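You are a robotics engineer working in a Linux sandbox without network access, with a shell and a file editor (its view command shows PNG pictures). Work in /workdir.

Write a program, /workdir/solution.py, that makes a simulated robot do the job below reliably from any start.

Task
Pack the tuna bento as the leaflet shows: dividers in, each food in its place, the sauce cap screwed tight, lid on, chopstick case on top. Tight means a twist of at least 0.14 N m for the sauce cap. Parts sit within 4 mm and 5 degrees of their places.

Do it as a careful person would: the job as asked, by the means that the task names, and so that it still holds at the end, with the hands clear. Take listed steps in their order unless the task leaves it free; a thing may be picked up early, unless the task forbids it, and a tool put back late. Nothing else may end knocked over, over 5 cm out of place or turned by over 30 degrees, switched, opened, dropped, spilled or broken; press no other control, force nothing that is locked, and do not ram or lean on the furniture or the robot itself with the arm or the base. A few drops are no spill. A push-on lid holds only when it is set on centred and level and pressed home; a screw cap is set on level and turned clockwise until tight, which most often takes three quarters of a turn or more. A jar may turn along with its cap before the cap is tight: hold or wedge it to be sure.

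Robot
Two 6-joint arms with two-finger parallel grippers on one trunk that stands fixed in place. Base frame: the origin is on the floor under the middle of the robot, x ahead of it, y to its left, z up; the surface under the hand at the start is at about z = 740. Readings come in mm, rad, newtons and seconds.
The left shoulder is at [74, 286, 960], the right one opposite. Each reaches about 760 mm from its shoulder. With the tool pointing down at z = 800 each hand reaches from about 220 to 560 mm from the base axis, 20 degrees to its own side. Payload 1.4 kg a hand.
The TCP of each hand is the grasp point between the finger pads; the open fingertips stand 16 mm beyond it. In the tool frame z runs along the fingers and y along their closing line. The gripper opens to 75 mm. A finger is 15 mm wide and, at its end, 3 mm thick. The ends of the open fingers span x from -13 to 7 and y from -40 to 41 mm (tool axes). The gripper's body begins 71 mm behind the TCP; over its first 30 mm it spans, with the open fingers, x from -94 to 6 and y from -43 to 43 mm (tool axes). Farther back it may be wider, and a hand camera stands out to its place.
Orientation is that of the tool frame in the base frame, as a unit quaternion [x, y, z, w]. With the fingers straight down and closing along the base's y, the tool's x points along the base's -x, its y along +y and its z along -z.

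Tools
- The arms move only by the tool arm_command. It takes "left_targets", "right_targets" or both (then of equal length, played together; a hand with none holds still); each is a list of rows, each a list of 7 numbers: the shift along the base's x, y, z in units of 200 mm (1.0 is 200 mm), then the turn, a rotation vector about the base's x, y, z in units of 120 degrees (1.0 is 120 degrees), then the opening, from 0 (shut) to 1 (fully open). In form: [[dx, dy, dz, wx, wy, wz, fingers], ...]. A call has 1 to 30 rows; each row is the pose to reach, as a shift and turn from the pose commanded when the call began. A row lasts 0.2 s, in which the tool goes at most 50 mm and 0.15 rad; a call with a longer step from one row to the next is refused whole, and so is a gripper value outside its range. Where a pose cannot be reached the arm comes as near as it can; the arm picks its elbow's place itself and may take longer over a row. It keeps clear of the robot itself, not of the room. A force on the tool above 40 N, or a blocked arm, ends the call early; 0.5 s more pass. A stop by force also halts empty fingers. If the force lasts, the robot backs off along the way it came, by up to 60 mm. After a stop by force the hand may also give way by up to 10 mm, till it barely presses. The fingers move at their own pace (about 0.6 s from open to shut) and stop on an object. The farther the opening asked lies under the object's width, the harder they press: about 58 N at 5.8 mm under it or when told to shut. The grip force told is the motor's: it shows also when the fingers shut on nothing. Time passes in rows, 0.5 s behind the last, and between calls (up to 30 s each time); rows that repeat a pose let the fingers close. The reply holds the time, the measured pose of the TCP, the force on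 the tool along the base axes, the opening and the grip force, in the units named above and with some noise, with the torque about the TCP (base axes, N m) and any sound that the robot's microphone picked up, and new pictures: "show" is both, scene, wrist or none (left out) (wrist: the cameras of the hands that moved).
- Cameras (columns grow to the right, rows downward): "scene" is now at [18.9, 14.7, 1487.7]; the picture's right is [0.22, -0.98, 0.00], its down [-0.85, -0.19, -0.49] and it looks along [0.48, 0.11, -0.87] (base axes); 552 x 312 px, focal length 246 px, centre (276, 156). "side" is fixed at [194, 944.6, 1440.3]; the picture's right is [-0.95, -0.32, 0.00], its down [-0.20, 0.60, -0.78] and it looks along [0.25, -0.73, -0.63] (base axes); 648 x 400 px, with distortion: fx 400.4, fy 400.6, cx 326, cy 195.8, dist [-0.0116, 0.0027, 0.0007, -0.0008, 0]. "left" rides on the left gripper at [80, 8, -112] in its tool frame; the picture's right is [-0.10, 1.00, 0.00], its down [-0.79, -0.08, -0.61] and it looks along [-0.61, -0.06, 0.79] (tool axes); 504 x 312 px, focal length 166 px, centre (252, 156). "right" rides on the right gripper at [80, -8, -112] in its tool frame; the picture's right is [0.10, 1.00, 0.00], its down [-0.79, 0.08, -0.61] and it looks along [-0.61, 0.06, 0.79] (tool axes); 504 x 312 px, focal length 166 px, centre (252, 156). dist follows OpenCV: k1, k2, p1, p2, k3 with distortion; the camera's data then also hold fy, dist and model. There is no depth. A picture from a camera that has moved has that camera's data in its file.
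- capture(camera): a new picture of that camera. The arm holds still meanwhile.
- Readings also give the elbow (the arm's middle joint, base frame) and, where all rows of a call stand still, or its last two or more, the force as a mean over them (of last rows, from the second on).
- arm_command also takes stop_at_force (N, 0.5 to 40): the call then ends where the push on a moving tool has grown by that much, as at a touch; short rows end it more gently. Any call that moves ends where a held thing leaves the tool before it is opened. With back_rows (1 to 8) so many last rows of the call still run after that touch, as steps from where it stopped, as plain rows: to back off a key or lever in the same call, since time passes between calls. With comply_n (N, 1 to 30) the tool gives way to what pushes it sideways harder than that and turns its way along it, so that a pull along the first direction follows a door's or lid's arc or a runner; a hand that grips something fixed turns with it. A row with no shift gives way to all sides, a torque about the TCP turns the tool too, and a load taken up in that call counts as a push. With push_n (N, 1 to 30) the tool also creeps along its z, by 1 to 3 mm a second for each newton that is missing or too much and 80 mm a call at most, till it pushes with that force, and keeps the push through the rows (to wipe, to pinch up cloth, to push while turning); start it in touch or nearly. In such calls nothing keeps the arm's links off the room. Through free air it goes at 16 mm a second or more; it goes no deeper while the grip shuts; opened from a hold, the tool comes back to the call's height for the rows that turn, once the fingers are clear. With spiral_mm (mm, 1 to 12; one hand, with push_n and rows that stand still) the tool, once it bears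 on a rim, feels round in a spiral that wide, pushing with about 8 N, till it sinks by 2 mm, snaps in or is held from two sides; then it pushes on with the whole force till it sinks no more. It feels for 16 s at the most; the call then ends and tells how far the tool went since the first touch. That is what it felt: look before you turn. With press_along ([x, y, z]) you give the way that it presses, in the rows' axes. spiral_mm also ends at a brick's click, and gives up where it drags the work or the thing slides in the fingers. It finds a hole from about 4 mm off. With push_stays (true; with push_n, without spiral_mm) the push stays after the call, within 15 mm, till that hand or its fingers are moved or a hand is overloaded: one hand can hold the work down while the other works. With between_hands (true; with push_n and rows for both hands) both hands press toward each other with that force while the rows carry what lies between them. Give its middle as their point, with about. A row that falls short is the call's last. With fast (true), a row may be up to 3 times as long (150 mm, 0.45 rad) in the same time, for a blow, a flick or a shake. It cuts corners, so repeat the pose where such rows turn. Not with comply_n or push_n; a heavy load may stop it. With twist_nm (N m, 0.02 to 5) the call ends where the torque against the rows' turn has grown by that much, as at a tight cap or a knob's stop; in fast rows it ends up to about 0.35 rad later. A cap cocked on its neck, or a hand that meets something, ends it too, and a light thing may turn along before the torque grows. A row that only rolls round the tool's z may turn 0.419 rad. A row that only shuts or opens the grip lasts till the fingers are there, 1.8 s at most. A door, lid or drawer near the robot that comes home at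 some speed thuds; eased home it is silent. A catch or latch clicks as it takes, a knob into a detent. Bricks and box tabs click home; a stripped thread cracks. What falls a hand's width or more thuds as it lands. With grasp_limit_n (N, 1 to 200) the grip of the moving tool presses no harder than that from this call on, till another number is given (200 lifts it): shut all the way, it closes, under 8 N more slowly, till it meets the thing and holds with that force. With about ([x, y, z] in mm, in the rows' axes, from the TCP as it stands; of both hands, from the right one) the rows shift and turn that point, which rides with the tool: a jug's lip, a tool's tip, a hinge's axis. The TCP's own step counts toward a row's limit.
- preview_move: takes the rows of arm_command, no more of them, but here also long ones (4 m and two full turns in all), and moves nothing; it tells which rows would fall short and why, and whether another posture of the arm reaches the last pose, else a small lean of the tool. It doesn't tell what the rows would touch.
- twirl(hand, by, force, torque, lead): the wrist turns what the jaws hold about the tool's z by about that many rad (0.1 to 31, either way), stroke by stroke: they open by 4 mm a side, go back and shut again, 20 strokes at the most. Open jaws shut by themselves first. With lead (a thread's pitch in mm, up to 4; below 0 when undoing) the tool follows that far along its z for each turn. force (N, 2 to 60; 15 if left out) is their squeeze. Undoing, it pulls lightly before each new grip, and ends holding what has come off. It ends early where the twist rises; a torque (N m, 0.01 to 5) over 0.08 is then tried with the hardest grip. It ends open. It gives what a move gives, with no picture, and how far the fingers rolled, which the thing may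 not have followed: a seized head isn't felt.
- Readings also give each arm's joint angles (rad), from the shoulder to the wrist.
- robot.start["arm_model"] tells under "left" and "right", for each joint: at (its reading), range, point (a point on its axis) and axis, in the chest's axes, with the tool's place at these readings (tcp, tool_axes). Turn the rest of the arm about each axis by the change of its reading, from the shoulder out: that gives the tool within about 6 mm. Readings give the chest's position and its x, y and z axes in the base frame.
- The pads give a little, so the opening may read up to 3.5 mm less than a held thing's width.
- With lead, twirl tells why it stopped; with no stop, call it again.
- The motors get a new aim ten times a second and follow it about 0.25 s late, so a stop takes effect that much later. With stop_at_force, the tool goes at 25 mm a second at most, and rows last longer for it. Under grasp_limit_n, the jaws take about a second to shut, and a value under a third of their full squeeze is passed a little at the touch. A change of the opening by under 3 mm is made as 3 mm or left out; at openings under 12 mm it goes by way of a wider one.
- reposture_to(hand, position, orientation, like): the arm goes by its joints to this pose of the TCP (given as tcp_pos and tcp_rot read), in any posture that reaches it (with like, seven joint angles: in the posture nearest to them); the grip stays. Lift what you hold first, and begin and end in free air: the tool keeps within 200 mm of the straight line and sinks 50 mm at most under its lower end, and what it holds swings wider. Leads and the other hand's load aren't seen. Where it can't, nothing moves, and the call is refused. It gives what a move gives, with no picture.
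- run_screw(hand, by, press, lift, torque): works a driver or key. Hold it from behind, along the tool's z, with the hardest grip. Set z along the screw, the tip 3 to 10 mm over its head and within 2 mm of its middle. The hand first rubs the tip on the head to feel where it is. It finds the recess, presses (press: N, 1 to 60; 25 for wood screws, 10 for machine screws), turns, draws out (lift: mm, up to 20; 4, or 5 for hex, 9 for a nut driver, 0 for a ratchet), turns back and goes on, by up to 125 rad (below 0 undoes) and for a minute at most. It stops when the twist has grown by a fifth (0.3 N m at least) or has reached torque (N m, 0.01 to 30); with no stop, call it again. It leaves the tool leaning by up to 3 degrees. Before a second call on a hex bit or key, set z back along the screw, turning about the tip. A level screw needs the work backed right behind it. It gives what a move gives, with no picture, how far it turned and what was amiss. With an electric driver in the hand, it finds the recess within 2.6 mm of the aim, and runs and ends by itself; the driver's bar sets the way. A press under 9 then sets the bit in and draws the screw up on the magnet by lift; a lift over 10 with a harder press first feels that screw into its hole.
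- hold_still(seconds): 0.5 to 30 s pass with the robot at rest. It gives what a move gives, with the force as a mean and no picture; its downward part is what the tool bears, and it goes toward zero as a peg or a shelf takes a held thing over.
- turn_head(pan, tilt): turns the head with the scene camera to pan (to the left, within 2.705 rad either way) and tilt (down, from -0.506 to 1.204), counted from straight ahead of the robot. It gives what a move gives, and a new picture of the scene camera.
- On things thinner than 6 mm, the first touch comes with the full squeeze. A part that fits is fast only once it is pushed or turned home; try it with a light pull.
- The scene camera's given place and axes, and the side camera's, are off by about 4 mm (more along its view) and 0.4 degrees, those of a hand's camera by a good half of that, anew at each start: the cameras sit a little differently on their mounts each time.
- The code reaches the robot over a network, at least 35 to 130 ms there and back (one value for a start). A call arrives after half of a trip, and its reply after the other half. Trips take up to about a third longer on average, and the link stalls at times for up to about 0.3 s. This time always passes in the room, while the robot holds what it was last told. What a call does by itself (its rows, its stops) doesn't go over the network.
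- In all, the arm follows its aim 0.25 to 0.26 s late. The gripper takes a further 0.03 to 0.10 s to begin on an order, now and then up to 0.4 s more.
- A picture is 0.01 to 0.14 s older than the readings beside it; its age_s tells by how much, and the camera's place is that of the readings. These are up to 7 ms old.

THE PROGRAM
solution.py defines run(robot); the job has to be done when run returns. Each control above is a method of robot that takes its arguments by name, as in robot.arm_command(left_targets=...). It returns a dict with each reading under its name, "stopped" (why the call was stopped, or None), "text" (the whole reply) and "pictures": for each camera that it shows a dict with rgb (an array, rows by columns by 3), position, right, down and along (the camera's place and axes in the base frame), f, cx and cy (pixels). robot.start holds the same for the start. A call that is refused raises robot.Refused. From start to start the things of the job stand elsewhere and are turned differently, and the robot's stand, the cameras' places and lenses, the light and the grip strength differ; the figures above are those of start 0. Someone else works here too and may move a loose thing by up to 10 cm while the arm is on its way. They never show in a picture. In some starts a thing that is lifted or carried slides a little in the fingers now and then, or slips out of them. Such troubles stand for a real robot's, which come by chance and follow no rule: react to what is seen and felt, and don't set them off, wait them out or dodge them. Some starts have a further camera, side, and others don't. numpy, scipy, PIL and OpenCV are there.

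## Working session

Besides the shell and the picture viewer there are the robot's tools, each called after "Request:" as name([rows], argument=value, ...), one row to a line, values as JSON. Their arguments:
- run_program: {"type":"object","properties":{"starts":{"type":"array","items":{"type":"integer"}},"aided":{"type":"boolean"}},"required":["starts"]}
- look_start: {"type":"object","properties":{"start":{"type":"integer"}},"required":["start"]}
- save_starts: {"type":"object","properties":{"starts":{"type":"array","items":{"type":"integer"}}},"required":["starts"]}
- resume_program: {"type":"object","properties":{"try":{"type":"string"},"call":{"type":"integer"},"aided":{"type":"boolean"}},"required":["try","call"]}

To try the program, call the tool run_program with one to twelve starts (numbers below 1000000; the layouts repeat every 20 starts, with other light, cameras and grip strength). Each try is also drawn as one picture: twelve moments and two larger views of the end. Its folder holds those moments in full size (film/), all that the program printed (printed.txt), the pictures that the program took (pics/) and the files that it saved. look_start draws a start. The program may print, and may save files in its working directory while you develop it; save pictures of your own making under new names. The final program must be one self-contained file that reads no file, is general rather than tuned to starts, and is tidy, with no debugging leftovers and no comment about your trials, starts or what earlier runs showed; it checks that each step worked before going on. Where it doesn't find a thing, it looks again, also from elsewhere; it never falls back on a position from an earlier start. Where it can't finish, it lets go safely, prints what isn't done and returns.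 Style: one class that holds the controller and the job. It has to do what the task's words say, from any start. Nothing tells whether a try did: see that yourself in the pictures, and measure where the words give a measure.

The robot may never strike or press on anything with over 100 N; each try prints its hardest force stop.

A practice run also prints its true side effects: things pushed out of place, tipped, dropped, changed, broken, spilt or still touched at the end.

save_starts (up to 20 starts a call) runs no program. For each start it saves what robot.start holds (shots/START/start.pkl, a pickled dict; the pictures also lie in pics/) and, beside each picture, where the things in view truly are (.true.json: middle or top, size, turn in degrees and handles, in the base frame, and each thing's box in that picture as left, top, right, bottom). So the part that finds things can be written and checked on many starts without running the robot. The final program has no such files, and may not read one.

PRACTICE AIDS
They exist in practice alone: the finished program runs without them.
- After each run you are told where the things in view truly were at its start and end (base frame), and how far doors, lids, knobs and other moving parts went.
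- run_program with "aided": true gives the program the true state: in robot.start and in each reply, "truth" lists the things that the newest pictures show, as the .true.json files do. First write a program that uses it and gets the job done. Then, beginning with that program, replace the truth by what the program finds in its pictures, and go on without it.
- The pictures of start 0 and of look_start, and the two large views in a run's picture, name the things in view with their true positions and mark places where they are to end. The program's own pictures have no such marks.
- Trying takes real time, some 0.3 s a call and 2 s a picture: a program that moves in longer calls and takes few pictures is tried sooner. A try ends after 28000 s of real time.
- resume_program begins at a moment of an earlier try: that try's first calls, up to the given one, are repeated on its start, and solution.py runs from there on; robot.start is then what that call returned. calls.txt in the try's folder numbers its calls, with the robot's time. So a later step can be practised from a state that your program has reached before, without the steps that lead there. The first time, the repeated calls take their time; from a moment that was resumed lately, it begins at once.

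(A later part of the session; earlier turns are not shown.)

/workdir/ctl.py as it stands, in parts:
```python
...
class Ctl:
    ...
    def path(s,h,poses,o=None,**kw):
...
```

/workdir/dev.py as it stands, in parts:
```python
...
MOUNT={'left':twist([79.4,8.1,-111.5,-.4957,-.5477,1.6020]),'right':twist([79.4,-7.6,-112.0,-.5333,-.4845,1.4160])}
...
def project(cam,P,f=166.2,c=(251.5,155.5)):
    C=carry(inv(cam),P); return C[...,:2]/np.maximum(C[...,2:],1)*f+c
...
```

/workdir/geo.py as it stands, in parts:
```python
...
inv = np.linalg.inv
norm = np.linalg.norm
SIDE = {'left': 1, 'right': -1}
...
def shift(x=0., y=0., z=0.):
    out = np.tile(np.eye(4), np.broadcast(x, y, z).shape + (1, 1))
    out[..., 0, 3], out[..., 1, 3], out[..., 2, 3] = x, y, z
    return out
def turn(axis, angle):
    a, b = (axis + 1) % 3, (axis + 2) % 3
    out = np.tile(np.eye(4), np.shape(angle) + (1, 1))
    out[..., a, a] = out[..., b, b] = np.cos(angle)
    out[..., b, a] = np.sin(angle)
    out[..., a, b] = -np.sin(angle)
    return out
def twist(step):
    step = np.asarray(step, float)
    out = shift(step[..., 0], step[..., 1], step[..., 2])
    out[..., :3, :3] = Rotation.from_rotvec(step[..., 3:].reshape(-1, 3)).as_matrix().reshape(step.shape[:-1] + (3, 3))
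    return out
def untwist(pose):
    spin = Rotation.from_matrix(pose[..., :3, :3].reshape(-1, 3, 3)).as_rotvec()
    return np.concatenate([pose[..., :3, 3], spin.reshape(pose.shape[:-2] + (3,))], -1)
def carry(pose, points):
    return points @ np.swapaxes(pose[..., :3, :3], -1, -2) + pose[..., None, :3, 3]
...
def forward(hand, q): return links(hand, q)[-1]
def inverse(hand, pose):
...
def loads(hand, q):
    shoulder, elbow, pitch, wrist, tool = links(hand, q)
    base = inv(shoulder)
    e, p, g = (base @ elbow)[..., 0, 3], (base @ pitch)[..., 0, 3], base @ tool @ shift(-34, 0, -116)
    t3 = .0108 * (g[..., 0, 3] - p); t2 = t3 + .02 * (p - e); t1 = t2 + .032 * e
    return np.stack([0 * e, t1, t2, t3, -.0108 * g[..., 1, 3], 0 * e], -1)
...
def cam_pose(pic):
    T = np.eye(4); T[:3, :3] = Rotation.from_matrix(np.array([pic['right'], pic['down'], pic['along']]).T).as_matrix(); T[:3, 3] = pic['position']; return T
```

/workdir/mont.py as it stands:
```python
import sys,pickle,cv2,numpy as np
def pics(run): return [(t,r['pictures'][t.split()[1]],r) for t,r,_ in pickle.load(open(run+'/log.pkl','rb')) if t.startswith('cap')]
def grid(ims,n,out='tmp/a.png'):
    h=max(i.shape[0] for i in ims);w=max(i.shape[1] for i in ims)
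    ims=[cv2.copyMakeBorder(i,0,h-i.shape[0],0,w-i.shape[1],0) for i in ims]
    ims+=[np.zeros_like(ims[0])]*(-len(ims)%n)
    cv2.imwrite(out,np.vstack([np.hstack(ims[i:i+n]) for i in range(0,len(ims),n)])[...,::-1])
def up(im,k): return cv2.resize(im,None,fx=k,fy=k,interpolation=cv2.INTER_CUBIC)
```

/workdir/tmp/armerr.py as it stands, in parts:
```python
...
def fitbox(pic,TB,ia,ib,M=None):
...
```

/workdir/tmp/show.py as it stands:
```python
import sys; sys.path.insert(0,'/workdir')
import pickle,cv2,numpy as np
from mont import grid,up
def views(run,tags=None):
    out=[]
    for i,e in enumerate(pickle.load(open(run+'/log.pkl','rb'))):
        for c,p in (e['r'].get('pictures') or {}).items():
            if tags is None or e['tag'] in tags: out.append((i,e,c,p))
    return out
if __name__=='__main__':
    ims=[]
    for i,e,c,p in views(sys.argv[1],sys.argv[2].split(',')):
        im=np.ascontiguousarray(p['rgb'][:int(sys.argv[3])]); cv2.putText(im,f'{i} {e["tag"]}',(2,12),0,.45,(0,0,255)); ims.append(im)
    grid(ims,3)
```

```bash
cd /workdir; ls -la --time-style=full-iso runs/012_*/log.pkl | cut -c40-; df -h /workdir | tail -1
```

```text
12-31 17:32:58.053092422 +0000 runs/012_start11/log.pkl
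12-31 17:32:34.277091419 +0000 runs/012_start13/log.pkl
12-31 17:32:27.729091143 +0000 runs/012_start16/log.pkl
12-31 17:31:49.009089510 +0000 runs/012_start18/log.pkl
12-31 17:32:24.353091000 +0000 runs/012_start19/log.pkl
12-31 17:32:55.557092317 +0000 runs/012_start2/log.pkl
12-31 17:32:44.273091841 +0000 runs/012_start3/log.pkl
12-31 17:32:37.541091557 +0000 runs/012_start5/log.pkl
12-31 17:32:49.877092077 +0000 runs/012_start6/log.pkl
12-31 17:32:29.853091232 +0000 runs/012_start7/log.pkl
/dev/vda        252G  2.3G   79G   3% /
```

```bash
cd /workdir; python - <<'E'
import sys; sys.path.insert(0,'tmp')
from show import *; from dev import *
ims=[]
for st in (3,7,18,6):
    L=pickle.load(open(f'runs/012_start{st}/log.pkl','rb'))
    for e in L:
        if e['r'].get('stopped'): print(st,e['tag'],e['r']['right_tcp_pos'],e['r']['right_ft_force'],e['right']['q'],carry(forward('right',e['right']['q']),HANDPTS)[:,1].min())
    ims.append([e for e in L if e['tag']=='head'][0]['r']['pictures']['scene']['rgb'])
grid(ims,2)
print(forward('right',PARK['right']))
E
```

```text
3 park [295.0, -410.6, 1060.5] [-2.6, 2.0, -3.3] [-0.63 -0.02  1.54  1.44  0.3  -0.01] -523.2109011802931
7 park [232.7, -445.2, 1034.6] [-1.4, 1.6, -0.4] [-0.77 -0.02  1.63  1.52  0.18  0.32] -544.6285177979905
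18 park [215.3, -437.6, 1084.7] [-0.2, -3.0, 3.1] [-1.   -0.17  1.58  1.57  0.36  0.05] -547.5970184065363
6 play [255.8, -156.4, 1093.1] [0.6, 0.4, 3.7] [ 0.64 -0.12  1.47  1.49 -0.    0.01] -277.30828193037655
[[  -0.29    0.95    0.12  141.2 ]
 [   0.88    0.32   -0.36 -544.37]
 [  -0.38    0.     -0.92 1094.33]
 [   0.      0.      0.      1.  ]]
```

View /workdir/tmp/a.png

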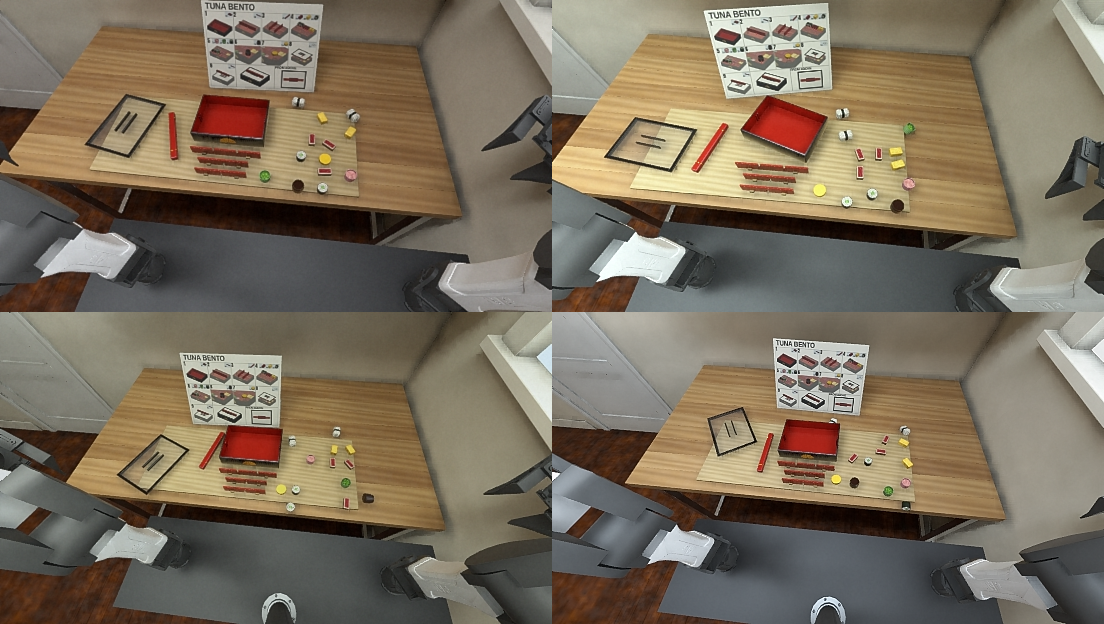

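```bash
cd /workdir; cat > tmp/lag.py <<'E'
import sys,glob; sys.path.insert(0,'/workdir')
from dev import *
np.set_printoptions(precision=1,suppress=True,linewidth=170)
for run in sorted(glob.glob('runs/01[12]_*')):
    L=pickle.load(open(run+'/log.pkl','rb'))
    if '6'==run[-1] and 'start6' in run:
        for a,e in zip(L,L[1:]):
            if e['r'].get('stopped'): print('blocked from',a['right']['q'].round(2),a['tag'],e['right']['q'].round(2))
    for h in SIDE:
        X=[(e[h]['cmd']-e[h]['q'],e[h]['q']-a[h]['q'],loads(h,e[h]['q']),e[h]['goal']-e[h]['q']) for a,e in zip(L,L[1:]) if e['hand']==h and e['tag'] in('box','food','over','rack','lid') and not e['r'].get('halt')]
        if len(X)<10: continue
        lag,mv,tau,err=[np.array(k) for k in zip(*X)]; out=[]
        for j in range(6):
            g=abs(mv[:,j])>.06; sg=np.sign(mv[g,j]); A=np.c_[sg,np.ones(g.sum())]
            if j in(1,): A=np.c_[A,sg*(tau[g,j]-8),tau[g,j]-8]
            c=np.linalg.lstsq(A,lag[g,j]*1e3,rcond=None)[0]; out.append(f'{c} {np.std(lag[g,j]*1e3-A@c):.1f}')
        print(run[-7:],h[0],' | '.join(out))
    sy=[e for e in L if e['tag']=='sync'][:2]; print('      sync',[((e[e['hand']]['cmd']-e[e['hand']]['q'])*1e3) for e in sy],[e['r']['t'] for e in sy])
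E
python tmp/lag.py
```

```text
_start0 l [4.7 1. ] 2.4 | [21.7 -2.6  0.9 -0.8] 2.9 | [16.7 -0.7] 5.4 | [11.6 -1.5] 4.9 | [12.9 -1.3] 2.1 | [15.  -0.9] 2.3
_start0 r [5.4 0.1] 2.2 | [21.4 -2.6  1.3 -0.3] 5.5 | [15.3 -1.9] 10.2 | [13.3 -0.2] 6.2 | [15.4  0.1] 3.0 | [16.9 -0.6] 8.7
      sync [array([-0. ,  1. , -1.2,  1.2,  0. ,  2. ]), array([0., 0., 0., 0., 0., 0.])] [0.8, 6.2]
_start9 l [6.4 0.6] 2.1 | [22.6 -4.   2.  -0. ] 2.7 | [16.1 -3.3] 3.8 | [11.7  0.1] 3.0 | [13.6 -1.4] 2.4 | [13.6 -1.2] 6.4
_start9 r [4.3 0.9] 2.3 | [23.5 -2.5  1.3 -0.6] 3.2 | [15.  -3.2] 5.3 | [12.1 -0.5] 4.7 | [13.7 -0.5] 2.3 | [16.9  0.2] 5.6
      sync [array([ 0.7,  0.2, -0.4,  0.1, -2. , -0.7]), array([0., 0., 0., 0., 0., 0.])] [0.8, 5.1]
start11 l [ 4.9 -0. ] 2.9 | [22.4 -3.1  0.9 -0.6] 4.3 | [13.3 -0.5] 7.7 | [12.4 -1. ] 4.7 | [18.  1.] 3.2 | [15.3  0.6] 8.7
start11 r [6.4 0. ] 1.7 | [21.3 -4.4  1.9 -0.3] 3.5 | [15.  -3.7] 8.9 | [10.4 -1.4] 7.6 | [12.9  0.3] 2.1 | [12.3  1. ] 3.1
      sync [array([ 0.4, -0.5,  0.6, -0.1, -0. ,  1.6]), array([0., 0., 0., 0., 0., 0.])] [0.8, 6.1]
start13 l [6.2 0.1] 2.9 | [23.9 -4.7  2.7 -0.6] 3.2 | [18.1 -4.6] 6.7 | [13.8  0. ] 4.7 | [12.4 -0.4] 3.1 | [11.9 -0. ] 3.1
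start13 r [ 6.2 -1.9] 4.0 | [20.7 -3.7  2.5  0.6] 5.2 | [18.8 -5.3] 8.7 | [13.9  2.1] 5.3 | [14.9  1.5] 2.5 | [15.3  1.7] 5.9
      sync [array([ 0. , -0.6,  0.7, -0.2, -0. , -0. ]), array([0., 0., 0., 0., 0., 0.])] [0.8, 6.3]
start16 l [ 7.1 -0.5] 4.5 | [22.5 -4.6  2.4 -1.3] 4.1 | [15.1 -1.1] 6.8 | [16.  -2.7] 4.8 | [15.3 -0.5] 3.0 | [16.5  0.8] 6.2
start16 r [ 4.5 -0.5] 3.9 | [21.1 -4.   2.2  0.7] 3.4 | [15.  -4.3] 5.6 | [11.3  2.1] 4.8 | [13.1 -0.1] 2.3 | [15.5  0.6] 3.6
      sync [array([ 0.4,  0. , -0. ,  0. , -0. ,  1.6]), array([0., 0., 0., 0., 0., 0.])] [0.8, 6.4]
start18 l [ 5.4 -2.4] 5.3 | [ 23.  -33.    1.5  -1.2] 8.8 | [ 7.3 32.3] 16.3 | [ 11.7 -15.6] 14.5 | [16.7  2.3] 12.4 | [15.9 -2.1] 4.7
      sync [array([ 0.2, -0.3,  0.3, -0.1, -0. , -0.2]), array([0., 0., 0., 0., 0., 0.])] [0.8, 6.1]
start19 l [ 4.6 -0.8] 3.2 | [21.  -2.4  1.5 -0.3] 3.2 | [17.2 -3. ] 5.0 | [10.5 -0.5] 4.8 | [15.3  1.1] 3.8 | [14.1  0.4] 3.3
start19 r [ 7.7 -0.3] 2.9 | [21.7 -6.   2.4  0.1] 3.3 | [20.8 -0.9] 5.9 | [14.8 -2.2] 4.2 | [14.5 -0.8] 3.0 | [16.3  0.6] 3.8
      sync [array([ 0.4, -0. ,  0. , -0. , -0. , -0.4]), array([0., 0., 0., 0., 0., 0.])] [0.8, 6.3]
_start2 l [ 3.4 -0.1] 2.1 | [22.2 -2.2  1.1 -0.6] 3.1 | [17.5 -2. ] 4.7 | [14.4 -1.3] 4.9 | [15.2 -0.8] 2.2 | [15.9  0.3] 3.8
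_start2 r [ 6.  -0.5] 2.6 | [24.2 -2.4  1.4 -2. ] 4.4 | [15.8 -2.4] 7.2 | [12.1  1. ] 3.8 | [16.4  1.5] 2.9 | [14.5 -0.9] 5.5
      sync [array([0., 0., 0., 0., 0., 0.]), array([0., 0., 0., 0., 0., 0.])] [0.8, 6.2]
_start3 l [ 7.3 -7. ] 6.7 | [ 16.  -37.3  -1.5  -3.3] 14.4 | [-17.8  33.6] 40.0 | [10.9  9.8] 31.4 | [5.9 8.3] 14.0 | [14.6  5.7] 7.0
_start3 r [ 5.7 16.1] 10.4 | [ 9.1  0.2 11.8  4.5] 35.6 | [ 18.8 -64.7] 78.3 | [10.2 45.1] 64.5 | [18.   3.9] 19.8 | [15.2 -8.6] 14.0
      sync [array([-1.4, -0.3,  0.2,  0. ,  2. ,  1.4]), array([0., 0., 0., 0., 0., 0.])] [0.8, 5.1]
_start5 l [5.4 0.2] 1.9 | [20.9 -6.   2.9  0.3] 3.7 | [18.8 -2.1] 7.5 | [14.5 -0.3] 5.6 | [13.   1.4] 2.7 | [14.2 -1. ] 6.8
_start5 r [ 6.  -0.6] 2.9 | [24.  -2.3  1.7 -0.6] 4.1 | [18.7 -4.1] 5.7 | [11.9  0.8] 3.9 | [15.  -0.4] 3.2 | [11.9  0.1] 2.5
      sync [array([ 0.2,  0.3, -0.4,  0.1, -0. , -0.2]), array([0., 0., 0., 0., 0., 0.])] [0.8, 6.5]
blocked from [0.6 1.1 0.5 1.2 0.1 0.5] play [ 0.6 -0.1  1.5  1.5 -0.   0. ]
_start6 l [ 5.5 -0.5] 2.2 | [19.9 -0.8  1.6  0.1] 3.5 | [19.9 -5.6] 6.3 | [12.9 -0.6] 3.7 | [12.5  1.6] 3.4 | [14.   0.1] 3.0
_start6 r [ 6.3 -0.7] 2.1 | [20.5 -5.   3.2 -0.3] 6.3 | [21.3 -4.9] 14.9 | [13.8  2.8] 13.6 | [13.9 -0.3] 3.3 | [15.6 -0.4] 4.2
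      sync [array([-0.5,  0.4, -0.5,  0.1, -0. ,  0.5]), array([0., 0., 0., 0., 0., 0.])] [0.8, 5.7]
_start7 l [ 2.2 -0. ] 5.5 | [ 20.8 -24.6   3.4  -0.7] 7.4 | [10.  -6.6] 13.8 | [ 6.1 12.9] 17.7 | [10. -6.] 10.0 | [16.1 -4.9] 7.1
_start7 r [1.  8.5] 6.8 | [33.9 29.8  2.2 -3.4] 32.2 | [ 28.8 -39. ] 48.7 | [16.7 20.8] 43.6 | [15.8  6.6] 19.3 | [10.2 -6.6] 7.1
      sync [array([-0.4, -0.2,  0.2, -0. ,  0. ,  0.4]), array([0., 0., 0., 0., 0., 0.])] [0.8, 5.6]
```

```bash
cd /workdir; cat > tmp/boxfit.py <<'E'
import os; os.environ['OMP_NUM_THREADS']='1'
import sys,glob; sys.path.insert(0,'/workdir'); sys.path.insert(0,'/workdir/tmp')
from dev import *
import cv2
from armerr import fitbox
from show import views
PRI={'left':np.radians([0.56,-1.4,1.7,-1.8,1.0,3.5]),'right':np.radians([-0.35,0,1.1,0.4,-0.45,-0.5])}; G=np.radians([0,.08,-.25,.75,.2,0])
def boxpose(e):
    b=[t for t in e['r']['truth'] if t['name']=='bento box'][0]
    return shift(b['centre'][0],b['centre'][1],b['centre'][2]-27.3)@turn(2,np.radians(b['yaw'])),b['tilt']
if __name__=='__main__':
  out={}
  for run in sorted(glob.glob('runs/01[12]_*')):
    V=views(run,['box','start']); TB,tilt=boxpose(V[0][1]); D=[]
    for i,e,c,p in V:
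        if e['tag']!='box' or c!=e['hand']: continue
        q=inverse(c,cam_pose(p)@inv(MOUNT[c])); cam=forward(c,q+PRI[c]+G*loads(c,q))@MOUNT[c]
        M,res,n=fitbox(p,TB,119,83.5,inv(cam)@TB)
        D.append(dict(h=c,q=q,slack=e[c]['slack'],M=M,res=res,n=n,obs=fitbox.obs,i=i,d=untwist(inv(cam)@TB@inv(M))))
    out[run]=(TB,tilt,D)
    for h in SIDE:
        d=[x for x in D if x['h']==h]
        if d: print(run[-7:],h,tilt,len(d),'res',np.percentile([x['res'] for x in d],[50,80,100]),'n',np.percentile([sum(x['n']) for x in d],[0,50]),np.median([x['d'] for x in d],0)*[1,1,1,57,57,57])
  pickle.dump(out,open('tmp/boxfit.pkl','wb'))
E
python tmp/boxfit.py
```

```text
_start0 left 1 18 res [0.1  0.14 0.17] n [110.  191.5] [ 13.4  -12.34  -2.59  -0.8   -3.19   2.76]
_start0 right 1 12 res [0.12 0.14 0.54] n [ 16.  186.5] [ -7.47 -11.34  -5.75   0.83   1.9   -4.16]
_start9 left 0 18 res [0.11 0.11 0.13] n [140. 201.] [-3.24  4.59 -1.55 -0.71 -0.59  1.39]
_start9 right 0 12 res [0.14 0.15 0.17] n [147.  191.5] [12.47  8.93 -4.52  1.2  -2.83  1.49]
start11 left 2 18 res [0.13 0.15 0.23] n [158.  186.5] [ 7.17 -9.   -7.56  0.6  -4.01  4.97]
start11 right 2 12 res [0.18 0.22 0.25] n [ 88. 138.] [15.43  3.87 50.78  1.17 -5.47 -5.35]
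start13 left 2 18 res [0.07 0.09 0.14] n [ 13.  205.5] [-9.24 -8.71 -4.47  1.36 -0.54 -0.01]
start13 right 2 12 res [0.1  0.11 0.14] n [164. 206.] [ 7.22 -7.    1.38 -0.04  0.58 -0.52]
start16 left 0 18 res [0.09 0.11 0.15] n [165.  192.5] [-1.62 -5.6  -5.71 -0.46 -1.94  1.87]
start16 right 0 12 res [0.13 0.15 0.16] n [146.  182.5] [-1.22 -1.76 -5.06  0.12  0.72 -0.47]
start18 left 0 18 res [0.09 0.13 0.15] n [ 51.  169.5] [ 7.26 -3.44 -4.96  0.22 -4.6   1.55]
start19 left 0 18 res [0.09 0.1  0.13] n [150. 189.] [ 8.14 -0.06  0.97  1.12 -4.81  4.33]
start19 right 0 12 res [0.14 0.15 0.17] n [105.  222.5] [-0.95  2.61 -3.5   0.93  0.61 -0.35]
_start2 left 2 18 res [0.11 0.15 0.23] n [158. 180.] [  7.45 -15.28  -1.64  -1.03  -2.97   2.97]
_start2 right 2 12 res [0.11 0.13 0.18] n [131. 162.] [-5.13 -8.35 -6.38  0.1   0.48 -1.4 ]
_start3 left 0 18 res [0.09 0.11 0.13] n [ 42.  171.5] [11.92 -4.42  0.66  5.26 -5.02  0.36]
_start3 right 0 12 res [0.08 0.1  0.23] n [135. 189.] [11.74 -2.77 -2.06 -0.26 -0.38  1.98]
_start5 left 3 18 res [0.1  0.12 0.14] n [157. 191.] [-3.24 -3.67  8.8  -0.56 -2.51  4.38]
_start5 right 3 12 res [0.1  0.12 0.14] n [156.  193.5] [22.36  3.11  5.23  0.1  -4.41  1.22]
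_start6 left 0 18 res [0.08 0.1  0.13] n [133. 203.] [ 6.48  0.6  -8.5  -1.2  -2.84  5.81]
_start6 right 0 12 res [0.12 0.19 0.24] n [ 43. 169.] [ 0.55 -5.18 -1.2   1.39 -2.33 -1.46]
_start7 left 0 18 res [0.09 0.1  0.14] n [154.  179.5] [-0.84 -3.   -8.78  1.6  -1.97  0.14]
_start7 right 0 12 res [0.14 0.17 0.18] n [156. 193.] [ 0.13 -1.73 -1.46 -0.26  0.07 -1.81]
```

```bash
cd /workdir; cat > tmp/calfit.py <<'E'
import os; os.environ['OMP_NUM_THREADS']='1'
import sys; sys.path.insert(0,'/workdir')
from dev import *
A=pickle.load(open('tmp/boxfit.pkl','rb'))
G=dict(off=(6,4),g=(6,.6),ml=(6,.3),he=(6,[2.5]*3+[.3]*3),box=(6,[.5,.5,.3,.01,.01,.35]),dim=(2,2),rho=(1,1),dl=(1,.5),f=(1,1),k=(1,1),sc=(6,1.5),sin=(12,1),gl=(6,.5),base=(6,[3]*3+[.5]*3),ln=(5,2),c=(2,1))
I={};n=0;sig=[]
for k,(m,s) in G.items(): I[k]=np.arange(n,n+m);n+=m;sig+=list(np.ones(m)*s)
sig=np.array(sig); D2=np.array([1,1,1,*[np.pi/180]*3])
def prep(run,h):
    TB,tilt,D=A[run]; D=[d for d in D if d['h']==h and sum(d['n'])>100 and d['res']<.2 and norm(d['d'][:3])<50]
    if len(D)<9: return
    q=np.array([d['q'] for d in D]); sl=np.array([d['slack'] for d in D]); ob=[[k[::3] for k in d['obs']] for d in D]
    ix=np.concatenate([np.full(len(o[0]),i) for i,o in enumerate(ob)]); U,tg,nn=[np.concatenate(k) for k in zip(*ob)]
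    tau=loads(h,q)
    def res(x):
        g=lambda k:x[I[k]]
        dq=np.radians(g('off')+g('g')*tau+g('ml')*sl+g('sc')*(q-q.mean(0))+g('sin')[:6]*np.sin(2*q)+g('sin')[6:]*np.cos(2*q)+g('gl')*np.tanh(tau/.08))
        C=twist(g('base')*D2)@forward(h,q+dq)@MOUNT[h]@twist(g('he')*D2)
        Mb=(inv(C)@TB@twist(g('box')*D2))[ix]
        Q=np.einsum('nij,nj->ni',Mb[:,:3,:3],U*[119+g('dim')[0],83.5+g('dim')[1],55-g('rho')[0]])+Mb[:,:3,3]
        xy=Q[:,:2]/Q[:,2:]; r2=(xy**2).sum(1)[:,None]; uv=xy*(1+g('k')*.01*r2)*(166.2+g('f'))+[251.5,155.5]+g('c')
        gp=np.c_[nn*166.2/Q[:,2:],-(nn*Q[:,:2]).sum(1)*166.2/Q[:,2]**2]
        return ((tg-uv)*nn).sum(1)-g('rho')*norm(gp,axis=1)-g('dl')
    s=sig.copy()
    if tilt: s[I['box'][3:5]]=2
    return res,s,ix,q,sl
def solve(res,s,names):
    idx=np.concatenate([I[k] for k in names.split()]); x=np.zeros(n)
    for it in range(5):
        r=res(x); J=np.array([(res(x+1e-3*np.eye(n)[k])-r)/1e-3 for k in idx]).T; dz=np.zeros(len(idx)); W=np.diag(2/s[idx]**2)
        for k in range(5):
            w=1/np.sqrt(1+((r+J@dz)/.4)**2); dz=-np.linalg.solve(J.T@(J*w[:,None])+W,J.T@(w*r)+W@x[idx])
        x[idx]+=dz
    return x,res(x)
if __name__=='__main__':
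    base='off he box dim rho dl '
    P={(r,h):prep(r,h) for r in A for h in SIDE}; P={k:v for k,v in P.items() if v}
    for ex in sys.argv[1:]:
        R=[solve(v[0],v[1],base+ex) for v in P.values()]; X=np.array([r[0] for r in R])
        print('==',ex,'rms',np.array([r[1].std() for r in R]),np.mean([r[1].std() for r in R]).round(3))
        for k in (base+ex).split() if ex==sys.argv[1] else ex.split()[2:]:
            for h in SIDE: m=np.array([kk[1]==h for kk in P]); print('  ',k,h[0],X[m][:,I[k]].mean(0),'sd',X[m][:,I[k]].std(0))
E
python tmp/calfit.py "g ml" "g" "ml" "g ml gl" "g ml sc" "g ml sin" "g ml f k c" "g ml base"
```

```text
== g ml rms [4.64 0.62 0.27 0.27 0.5  0.33 0.38 0.41 0.47 0.93 0.5  0.82 0.51 0.67 0.46 0.31 0.42 0.34 0.49 0.67 0.37 0.6 ] 0.681
   off l [ 0.18 -0.17 -0.15 -0.05 -0.2   0.41] sd [0.88 1.47 1.05 2.31 1.67 1.87]
   off r [-0.52  0.19  0.58  1.37 -0.29 -0.41] sd [0.61 1.18 1.31 1.71 1.36 1.94]
   he l [ 0.41  0.9  -2.42 -0.05 -0.01 -0.03] sd [1.41 1.7  1.7  0.22 0.1  0.1 ]
   he r [ 0.04 -0.16 -2.68  0.04  0.06  0.05] sd [1.5  1.13 1.78 0.21 0.11 0.07]
   box l [-0.04 -0.04 -0.02 -0.07 -0.24  0.29] sd [0.17 0.4  0.05 1.05 1.1  0.4 ]
   box r [ 0.07 -0.03  0.01 -0.38 -0.01 -0.28] sd [0.15 0.13 0.01 1.05 1.29 0.31]
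   dim l [ 0.28 -0.21] sd [1.6  1.38]
   dim r [1.24 0.26] sd [1.02 0.87]
   rho l [0.61] sd [0.41]
   rho r [0.09] sd [0.23]
   dl l [0.3] sd [0.23]
   dl r [0.33] sd [0.1]
   g l [ 0.    0.04  0.    0.39 -0.04  0.  ] sd [0.   0.08 0.12 0.22 0.58 0.  ]
   g r [ 0.    0.02 -0.13  0.5   0.1   0.  ] sd [0.   0.07 0.18 0.31 0.27 0.  ]
   ml l [-0.18 -0.06 -0.02 -0.04 -0.11 -0.09] sd [0.07 0.04 0.06 0.07 0.04 0.07]
   ml r [-0.15 -0.06  0.04 -0.02 -0.08 -0.07] sd [0.05 0.06 0.07 0.03 0.05 0.13]
== g rms [4.58 0.74 0.49 0.57 0.6  0.71 0.47 0.7  0.79 1.1  0.71 0.93 0.9  0.79 0.78 0.62 0.67 0.67 0.59 0.87 0.62 0.97] 0.904
== ml rms [4.69 0.65 0.43 0.34 0.58 0.37 0.47 0.63 0.61 0.98 0.52 0.85 0.54 0.7  0.93 0.43 0.51 0.47 0.71 0.74 0.41 0.6 ] 0.779
== g ml gl rms [4.63 0.61 0.27 0.24 0.44 0.3  0.37 0.4  0.42 0.93 0.48 0.77 0.45 0.67 0.45 0.29 0.4  0.3  0.52 0.67 0.36 0.57] 0.661
   gl l [ 0.   -0.    0.    0.07  0.07  0.  ] sd [0.   0.02 0.02 0.08 0.08 0.  ]
   gl r [0.   0.   0.01 0.08 0.07 0.  ] sd [0.   0.02 0.02 0.15 0.14 0.  ]
== g ml sc rms [4.64 0.6  0.22 0.25 0.43 0.27 0.37 0.33 0.4  0.77 0.49 0.77 0.49 0.64 0.35 0.28 0.36 0.28 0.4  0.63 0.36 0.51] 0.629
   sc l [ 0.06 -0.23  0.16 -0.11 -0.17  0.02] sd [0.18 0.67 0.72 0.31 0.4  0.07]
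   sc r [-0.08 -0.61  0.17 -0.02 -0.39  0.03] sd [0.37 0.43 0.56 0.82 0.36 0.12]
== g ml sin rms [4.61 0.59 0.21 0.23 0.43 0.22 0.3  0.29 0.34 0.74 0.4  0.75 0.35 0.61 0.34 0.24 0.33 0.23 0.29 0.63 0.35 0.48] 0.588
   sin l [ 0.04 -0.07 -0.14  0.26 -0.11  0.04  0.04  0.16  0.13 -0.09 -0.01  0.01] sd [0.21 0.5  0.33 0.26 0.18 0.14 0.12 0.23 0.15 0.17 0.31 0.09]
   sin r [-0.    0.08 -0.18  0.26 -0.23  0.12  0.11  0.05  0.02  0.    0.15  0.01] sd [0.29 0.34 0.34 0.45 0.2  0.19 0.29 0.37 0.17 0.34 0.41 0.23]
== g ml f k c rms [4.63 0.61 0.27 0.26 0.49 0.32 0.36 0.38 0.43 0.89 0.5  0.82 0.48 0.66 0.44 0.31 0.41 0.32 0.45 0.66 0.37 0.58] 0.665
   f l [-0.33] sd [0.36]
   f r [-0.41] sd [0.47]
   k l [0.02] sd [0.25]
   k r [-0.04] sd [0.07]
   c l [ 0.08 -0.03] sd [0.44 0.36]
   c r [-0.14 -0.12] sd [0.51 0.51]
== g ml base rms [4.63 0.59 0.2  0.26 0.44 0.28 0.37 0.33 0.4  0.76 0.45 0.79 0.49 0.59 0.32 0.26 0.42 0.33 0.24 0.66 0.36 0.58] 0.625
   base l [ 1.7   0.95  0.96 -0.01 -0.11 -0.21] sd [2.32 1.98 1.28 0.2  0.32 0.29]
   base r [ 1.64 -0.39 -0.72 -0.12  0.08  0.22] sd [1.04 1.01 1.32 0.19 0.34 0.14]
```

```bash
cd /workdir; cat > tmp/calres.py <<'E'
import sys; sys.path.insert(0,'/workdir/tmp')
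from calfit import *
for run,h in [('runs/012_start16','left'),('runs/012_start19','left'),('runs/012_start6','left')]:
    res,s,ix,q,sl=prep(run,h); x,r=solve(res,s,'off he box dim rho dl g ml gl base')
    print(run,{k:x[I[k]] for k in 'off g ml gl base he dim rho dl'.split()})
    J=np.array([(res(x+1e-3*np.eye(n)[k])-r)/1e-3 for k in I['off']]).T; tau=loads(h,q)
    for i in range(len(q)):
        m=ix==i; d=-np.linalg.solve(J[m].T@J[m]+np.eye(6)*.5,J[m].T@r[m]); print(q[i].round(1),sl[i].round(0).astype(int),d,'%.2f %.2f'%(r[m].std(),(r[m]+J[m]@d).std()))
E
python tmp/calres.py
```

```text
runs/012_start16 {'off': array([-0.68, -0.16, -0.23, -2.5 ,  0.57,  2.13]), 'g': array([0.  , 0.06, 0.01, 0.14, 0.49, 0.  ]), 'ml': array([-0.19, -0.08, -0.05, -0.06, -0.11, -0.07]), 'gl': array([ 0.  , -0.  , -0.  ,  0.09, -0.04,  0.  ]), 'base': array([-1.18,  2.64, -1.02,  0.02, -0.44,  0.24]), 'he': array([-1.76, -0.11, -1.43, -0.01,  0.05,  0.09]), 'dim': array([-0.42, -0.56]), 'rho': array([0.34]), 'dl': array([0.31])}
[-0.5 -0.2  2.   1.2 -0.   1.7] [-1 -1  1 -1 -1  1] [-0.22 -0.06  0.54 -0.66  0.12  0.26] 0.24 0.16
[ 0.2 -0.   1.8  1.2 -0.3  0.5] [ 1  1 -1 -1 -1 -1] [-0.41 -0.62  0.52 -0.29  0.31  0.61] 0.27 0.20
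[-0.6  0.4  1.4  1.5  0.1 -1.3] [-1  1 -1  1  1 -1] [-0.04 -0.11  0.02  0.02 -0.02  0.03] 0.32 0.14
[ 0.1  0.8  0.9  1.2 -0.3  0.1] [ 1  1 -1 -1 -1  1] [ 0.03 -0.14 -0.13  0.21  0.08 -0.16] 0.19 0.15
[-0.1  0.5  1.3  1.  -0.1  0.3] [-1 -1  1 -1  1  1] [-0.29 -0.03 -0.18  0.17  0.36  0.1 ] 0.24 0.17
[-0.4  0.2  1.6  1.4 -0.1  1.5] [-1 -1  1  1  1  1] [-0.28 -0.    0.1  -0.1   0.16  0.39] 0.28 0.15
[-0.3  0.4  1.3  1.2  0.   0.8] [ 1  1 -1 -1  1 -1] [-0.16  0.01  0.15 -0.22  0.15  0.19] 0.20 0.13
[ 0.1  0.4  1.4  1.2 -0.1  0.4] [ 1 -1  1  1 -1 -1] [-0.06 -0.07 -0.21  0.25  0.19  0.05] 0.30 0.14
[-0.8  0.6  1.2  0.8 -0.   0.8] [-1  1 -1 -1  1  1] [-0.1  -0.15  0.4  -0.33  0.13 -0.07] 0.25 0.19
[-0.4  0.6  1.   1.2  0.1  0.2] [ 1  1 -1  1  1 -1] [-0.15  0.11 -0.36  0.38  0.24  0.2 ] 0.25 0.15
[-0.6 -0.1  2.   1.3  0.2 -1.3] [-1 -1  1  1  1 -1] [-0.2   0.08 -0.01 -0.    0.11  0.27] 0.17 0.12
[-0.6 -0.5  2.5  0.8  0.3 -1.6] [-1 -1  1 -1  1 -1] [-0.09 -0.3  -0.08  0.38  0.11  0.12] 0.27 0.14
[-0.1 -0.   1.9  1.2 -0.4  1.4] [ 1  1 -1  1 -1  1] [-0.22  0.02  0.28 -0.45  0.08  0.22] 0.25 0.16
[-0.5  0.1  1.8  1.4 -0.2  1.7] [-1  1 -1  1  1  1] [-0.13  0.25  0.15 -0.66  0.11  0.29] 0.75 0.16
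[-1.   0.2  1.6  1.1  0.2 -0.3] [-1  1 -1 -1  1 -1] [-0.35  0.19  0.24 -0.31  0.52  0.27] 0.29 0.14
[-0.7 -0.3  2.1  1.2  0.3 -1.5] [ 1 -1  1  1  1 -1] [ 0.01  0.14 -0.37  0.38 -0.06  0.03] 0.17 0.12
[-0.8 -0.1  2.1  1.2  0.4 -1.4] [-1  1 -1 -1  1  1] [-0.11  0.29 -0.23  0.17  0.09  0.2 ] 0.33 0.16
[-0.7 -0.   2.1  1.   0.3 -1.7] [ 1  1  1 -1 -1 -1] [-0.04  0.   -0.16  0.22 -0.12  0.09] 0.28 0.15
runs/012_start19 {'off': array([ 0.88,  0.62,  0.04, -1.13, -0.72, -1.87]), 'g': array([ 0.  ,  0.03,  0.15, -0.16, -0.12,  0.  ]), 'ml': array([-0.15, -0.17, -0.1 , -0.01, -0.08, -0.17]), 'gl': array([0.  , 0.01, 0.  , 0.17, 0.09, 0.  ]), 'base': array([ 4.65,  3.78,  3.59,  0.21, -0.48, -0.55]), 'he': array([-1.06,  1.51,  0.99,  0.04, -0.09, -0.01]), 'dim': array([0.9 , 0.16]), 'rho': array([0.77]), 'dl': array([0.41])}
[-0.7  0.6  1.   1.1  0.1 -0.3] [-1  1 -1 -1  1 -1] [-0.07  0.25 -0.42  0.31  0.   -0.1 ] 0.33 0.18
[-0.4  0.5  1.3  1.4 -0.1 -1.5] [ 1 -1  1  1 -1 -1] [-0.07 -0.37  0.2   0.15  0.15 -0.03] 0.34 0.16
[-0.5  0.5  1.2  1.1  0.   0.5] [-1 -1 -1 -1  1  1] [-0.13  0.14 -0.2   0.13  0.12  0.07] 0.24 0.15
[-0.6 -0.3  2.2  0.9  0.4 -1.6] [-1 -1  1 -1  1 -1] [ 0.14  0.   -0.06  0.05 -0.16 -0.12] 0.15 0.11
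[-0.3  0.1  2.   1.   0.  -1.9] [ 1  1 -1  1 -1 -1] [-0.09 -0.12  0.32 -0.29  0.06  0.04] 0.34 0.16
[-0.8  0.5  1.3  1.5  0.1 -1. ] [-1  1 -1  1  1  1] [-0.14  0.15 -0.03 -0.12  0.13  0.15] 0.25 0.12
[-0.2  0.6  1.1  1.3 -0.   0.4] [ 1  1 -1 -1 -1  1] [ 0.07  0.12 -0.02 -0.05 -0.14 -0.03] 0.13 0.11
[-0.2 -0.2  2.1  1.1 -0.1 -1.9] [ 1 -1  1 -1 -1 -1] [ 0.3  -0.17  0.12 -0.03 -0.02 -0.31] 0.25 0.14
[-0.2  0.2  1.8  0.9  0.1  0.7] [-1  1 -1 -1  1  1] [-0.22 -0.08  0.15 -0.23  0.28  0.21] 0.34 0.15
[-0.3  0.4  1.4  1.1  0.3  0.3] [-1  1 -1  1  1 -1] [ 0.09  0.01 -0.08  0.03 -0.06 -0.15] 0.17 0.12
[-0.4  0.2  2.1  0.7  0.3 -1.9] [-1 -1  1 -1 -1 -1] [-0.05 -0.15  0.28 -0.25  0.03  0.09] 0.19 0.14
[-0.2  0.1  2.1  0.9  0.  -1.9] [ 1 -1  1  1 -1  1] [ 0.01 -0.19  0.43 -0.48  0.03 -0.02] 0.23 0.15
[ 0.   0.7  1.3  1.1 -0.2  0.3] [ 1  1 -1  1 -1  1] [-0.05  0.1   0.07 -0.26 -0.13 -0.06] 0.22 0.15
[-0.6  0.2  2.1  0.6  0.3 -1.7] [-1 -1  1 -1  1 -1] [ 0.07  0.19 -0.08 -0.11 -0.03 -0.18] 0.19 0.11
[-1.1  0.9  0.7  1.3  0.3  0.6] [-1  1 -1  1 -1  1] [-0.25  0.59  0.08 -0.68  0.91  0.48] 0.35 0.16
[-0.3  0.8  0.8  1.2 -0.3  0.2] [ 1 -1  1 -1 -1 -1] [ 0.27  0.09 -0.06  0.09 -0.06 -0.06] 0.99 0.13
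[-1.   0.4  1.6  1.2  0.3 -0.8] [-1 -1  1  0  1 -1] [-0.02  0.24  0.01 -0.07  0.27  0.02] 0.52 0.12
[-0.4  0.4  1.6  1.3 -0.4  1.6] [ 1 -1  1  1 -1  1] [-0.23 -0.17 -0.12  0.26  0.15  0.35] 0.20 0.12
runs/012_start6 {'off': array([-2.03,  0.08, -0.11, -3.66,  3.92, -1.33]), 'g': array([ 0.  ,  0.05, -0.06,  0.34,  0.3 ,  0.  ]), 'ml': array([-0.16, -0.02, -0.02, -0.02, -0.04, -0.06]), 'gl': array([ 0.  ,  0.  , -0.  ,  0.04,  0.11,  0.  ]), 'base': array([-2.62, -3.32,  0.26, -0.37, -0.6 ,  0.25]), 'he': array([ 0.75, -0.1 , -3.16,  0.02, -0.17, -0.16]), 'dim': array([-0.04, -0.35]), 'rho': array([0.68]), 'dl': array([0.09])}
[-0.1 -0.2  2.2  1.  -0.3 -1.5] [ 1 -1  1 -1 -1 -1] [-0.05 -0.01 -0.19  0.25 -0.    0.23] 0.17 0.13
[ 0.3  0.1  1.9  1.2 -0.3  0.7] [ 1  1 -1  1 -1  1] [ 0.11 -0.39  0.51 -0.19 -0.05 -0.05] 0.30 0.15
[-0.2  0.4  1.6  1.3  0.2 -1.7] [-1  1 -1  1  1 -1] [-0.19 -0.07  0.13 -0.05  0.13  0.32] 0.18 0.14
[-0.   0.2  1.6  1.5 -0.3 -1.4] [ 1 -1 -1  1 -1  1] [-0.01  0.07 -0.08  0.02 -0.05  0.07] 0.15 0.13
[-0.7  0.5  1.3  1.2  0.3 -1.9] [-1  1 -1 -1  1 -1] [ 0.03 -0.01 -0.19  0.24 -0.1   0.  ] 0.22 0.16
[-0.5 -0.2  2.5  0.6  0.2 -1.4] [ 1 -1  1 -1 -1  1] [-0.   -0.19 -0.13  0.42 -0.03  0.02] 0.15 0.13
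[0.  0.1 1.8 0.9 0.  0.7] [ 1  1 -1  1 -1  1] [-0.05  0.04  0.16 -0.3   0.    0.05] 0.20 0.14
[-0.7  0.4  1.5  1.4  0.4 -0.9] [-1  1 -1  1  1 -1] [ 0.02  0.09  0.1  -0.25  0.03  0.12] 0.18 0.11
[ 0.1 -0.1  2.   1.   0.   0.6] [ 1 -1  1 -1 -1  1] [-0.02 -0.1   0.13 -0.09  0.03  0.05] 0.16 0.15
[-0.2 -0.   1.8  0.9  0.1  1.2] [-1  1 -1 -1  1  1] [ 0.03 -0.13  0.43 -0.42 -0.08  0.08] 0.24 0.13
[-0.   0.9  0.8  1.1  0.1 -0.6] [ 1  1 -1  1  1 -1] [ 0.05 -0.03  0.13  0.12 -0.13  0.01] 0.60 0.15
[-0.2 -0.2  1.9  1.3 -0.1 -1.5] [ 1 -1  1  1 -1 -1] [ 0.09  0.13 -0.15  0.07 -0.14  0.02] 0.16 0.11
[-0.6  0.4  1.3  1.2  0.2  0. ] [-1  1 -1 -1  1  1] [-0.08  0.15  0.02 -0.13  0.19  0.07] 0.16 0.12
[-0.2  0.3  1.5  1.   0.   0.7] [ 1 -1  1 -1 -1  1] [-0.03  0.15 -0.06 -0.08  0.08  0.08] 0.18 0.12
[ 0.3  0.4  1.7  0.8 -0.3  0.1] [ 1  1  1 -1 -1 -1] [ 0.1   0.13 -0.26  0.29 -0.06 -0.04] 0.21 0.14
[-0.2 -0.1  1.9  1.2  0.3 -1.7] [-1 -1  1  1  1 -1] [-0.08  0.1   0.11 -0.09 -0.06  0.27] 0.27 0.12
[-0.2  0.1  1.7  1.2  0.2  0.9] [ 1  1 -1  1 -1  1] [-0.16 -0.17  0.31 -0.23  0.1   0.26] 0.20 0.12
```

```bash
cd /workdir
cat > tmp/mkviews.py <<'E'
import sys; sys.path.insert(0,'/workdir/tmp')
from calfit import *
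from show import views
out=[]
for run in A:
    V=views(run); truth={}
    for t in V[0][1]['r']['truth']: truth.setdefault(t['name'],[]).append(t)
    X={}
    for h in SIDE:
        A[run][2][:]=[d for d in A[run][2] if not(run.endswith('start0') and d['h']=='left' and abs(d['d'][3:]*57-[-.8,-3.2,2.8]).max()>5)]
        p=prep(run,h)
        if p: X[h],r=solve(p[0],p[1],'off he box dim rho dl g ml gl base'); print(run,h,r.std().round(2))
    for i,e,c,p in V:
        v=dict(run=run,start=int(run.split('start')[1]),i=i,tag=e['tag'],cam=c,pic=p,truth=truth)
        if c in X:
            g=lambda k:X[c][I[k]]; q=inverse(c,cam_pose(p)@inv(MOUNT[c])); tau=loads(c,q)
            v.update(q=q,slack=e[c]['slack'],T=twist(g('base')*D2)@forward(c,q+np.radians(g('off')+g('g')*tau+g('ml')*e[c]['slack']+g('gl')*np.tanh(tau/.08)))@MOUNT[c]@twist(g('he')*D2))
        elif c=='scene': v['T']=cam_pose(p)
        else: continue
        out.append(v)
pickle.dump(out,open('tmp/views.pkl','wb')); print(len(out))
E
python tmp/mkviews.py | tr '\n' ' '
cat > tmp/crops.py <<'E'
import sys; sys.path.insert(0,'/workdir')
from dev import *; from mont import *
V=pickle.load(open('tmp/views.pkl','rb'))
def crops(start,c,n=6,r=38,size=200):
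    out=[]
    for v in V:
        if v['start']!=start or v['cam']=='scene' or v['tag']=='start': continue
        uv=project(v['T'],np.array([c],float))[0]; d=(inv(v['T'])@[*c,1])
        if d[2]>30 and 40<uv[0]<464 and 25<uv[1]<(130 if abs(uv[0]-252)<130 else 250): out.append((norm(d[:3]),v))
    out.sort(key=lambda x:x[0]); ims=[]
    for d,v in out[:n]:
        T=v['T']; z=(c-T[:3,3])/d; x=np.cross(z,[0,0,1.]); x/=norm(x); y=np.cross(z,x); g=np.linspace(-r,r,size)
        uv=project(T,(c+g[None,:,None]*x+g[:,None,None]*y).reshape(-1,3)).reshape(size,size,2).astype('f4')
        im=cv2.remap(v['pic']['rgb'],uv[...,0],uv[...,1],cv2.INTER_CUBIC); cv2.putText(im,f'{start} az{np.degrees(np.arctan2(z[1],z[0])):.0f} el{np.degrees(np.arcsin(-z[2])):.0f}',(2,12),0,.42,(0,0,255)); ims.append(im)
    return ims+[np.zeros((size,size,3),'u1')]*(n-len(ims))
def truth(s): return [v for v in V if v['start']==s][0]['truth']
if __name__=='__main__':
    ims=[]
    for s,name,lying in((16,'seared tuna slice',1),(6,'cucumber roll',1),(13,'rice ball',1),(13,'rice ball',0),(7,'rice ball',1),(7,'rice ball',0)):
        t=[t for t in truth(s)[name] if (t['tilt']>60)==lying][0]; print(s,t); ims+=crops(s,np.array(t['centre']),8)
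    grid(ims,8)
E
python tmp/crops.py
```

```text
runs/011_start0 left 4.53 runs/011_start0 right 0.58 runs/011_start9 left 0.2 runs/011_start9 right 0.24 runs/012_start11 left 0.37 runs/012_start13 left 0.25 runs/012_start13 right 0.36 runs/012_start16 left 0.32 runs/012_start16 right 0.35 runs/012_start18 left 0.76 runs/012_start19 left 0.39 runs/012_start19 right 0.75 runs/012_start2 left 0.42 runs/012_start2 right 0.59 runs/012_start3 left 0.31 runs/012_start3 right 0.25 runs/012_start5 left 0.39 runs/012_start5 right 0.29 runs/012_start6 left 0.24 runs/012_start6 right 0.66 runs/012_start7 left 0.35 runs/012_start7 right 0.55 574 16 {'name': 'seared tuna slice', 'centre': [228.0, -378.0, 751.0], 'size': [22.0, 44.0, 16.0], 'yaw': -179.0, 'tilt': 90, 'foot_top_z': [740.0, 762.0]}
6 {'name': 'cucumber roll', 'centre': [309.0, -259.0, 755.0], 'size': [32.0, 32.0, 24.0], 'yaw': 85.0, 'tilt': 90, 'foot_top_z': [733.0, 778.0]}
13 {'name': 'rice ball', 'centre': [596.0, -368.0, 755.0], 'size': [31.0, 48.0, 29.0], 'yaw': 5.0, 'tilt': 90, 'foot_top_z': [740.0, 771.0]}
13 {'name': 'rice ball', 'centre': [602.0, -179.0, 754.0], 'size': [31.0, 48.0, 29.0], 'yaw': -77.0, 'tilt': 0, 'foot_top_z': [740.0, 769.0]}
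7 {'name': 'rice ball', 'centre': [644.0, 12.0, 755.0], 'size': [31.0, 48.0, 29.0], 'yaw': -162.0, 'tilt': 90, 'foot_top_z': [740.0, 771.0]}
7 {'name': 'rice ball', 'centre': [538.0, -6.0, 764.0], 'size': [31.0, 48.0, 29.0], 'yaw': 19.0, 'tilt': 0, 'foot_top_z': [750.0, 779.0]}
```

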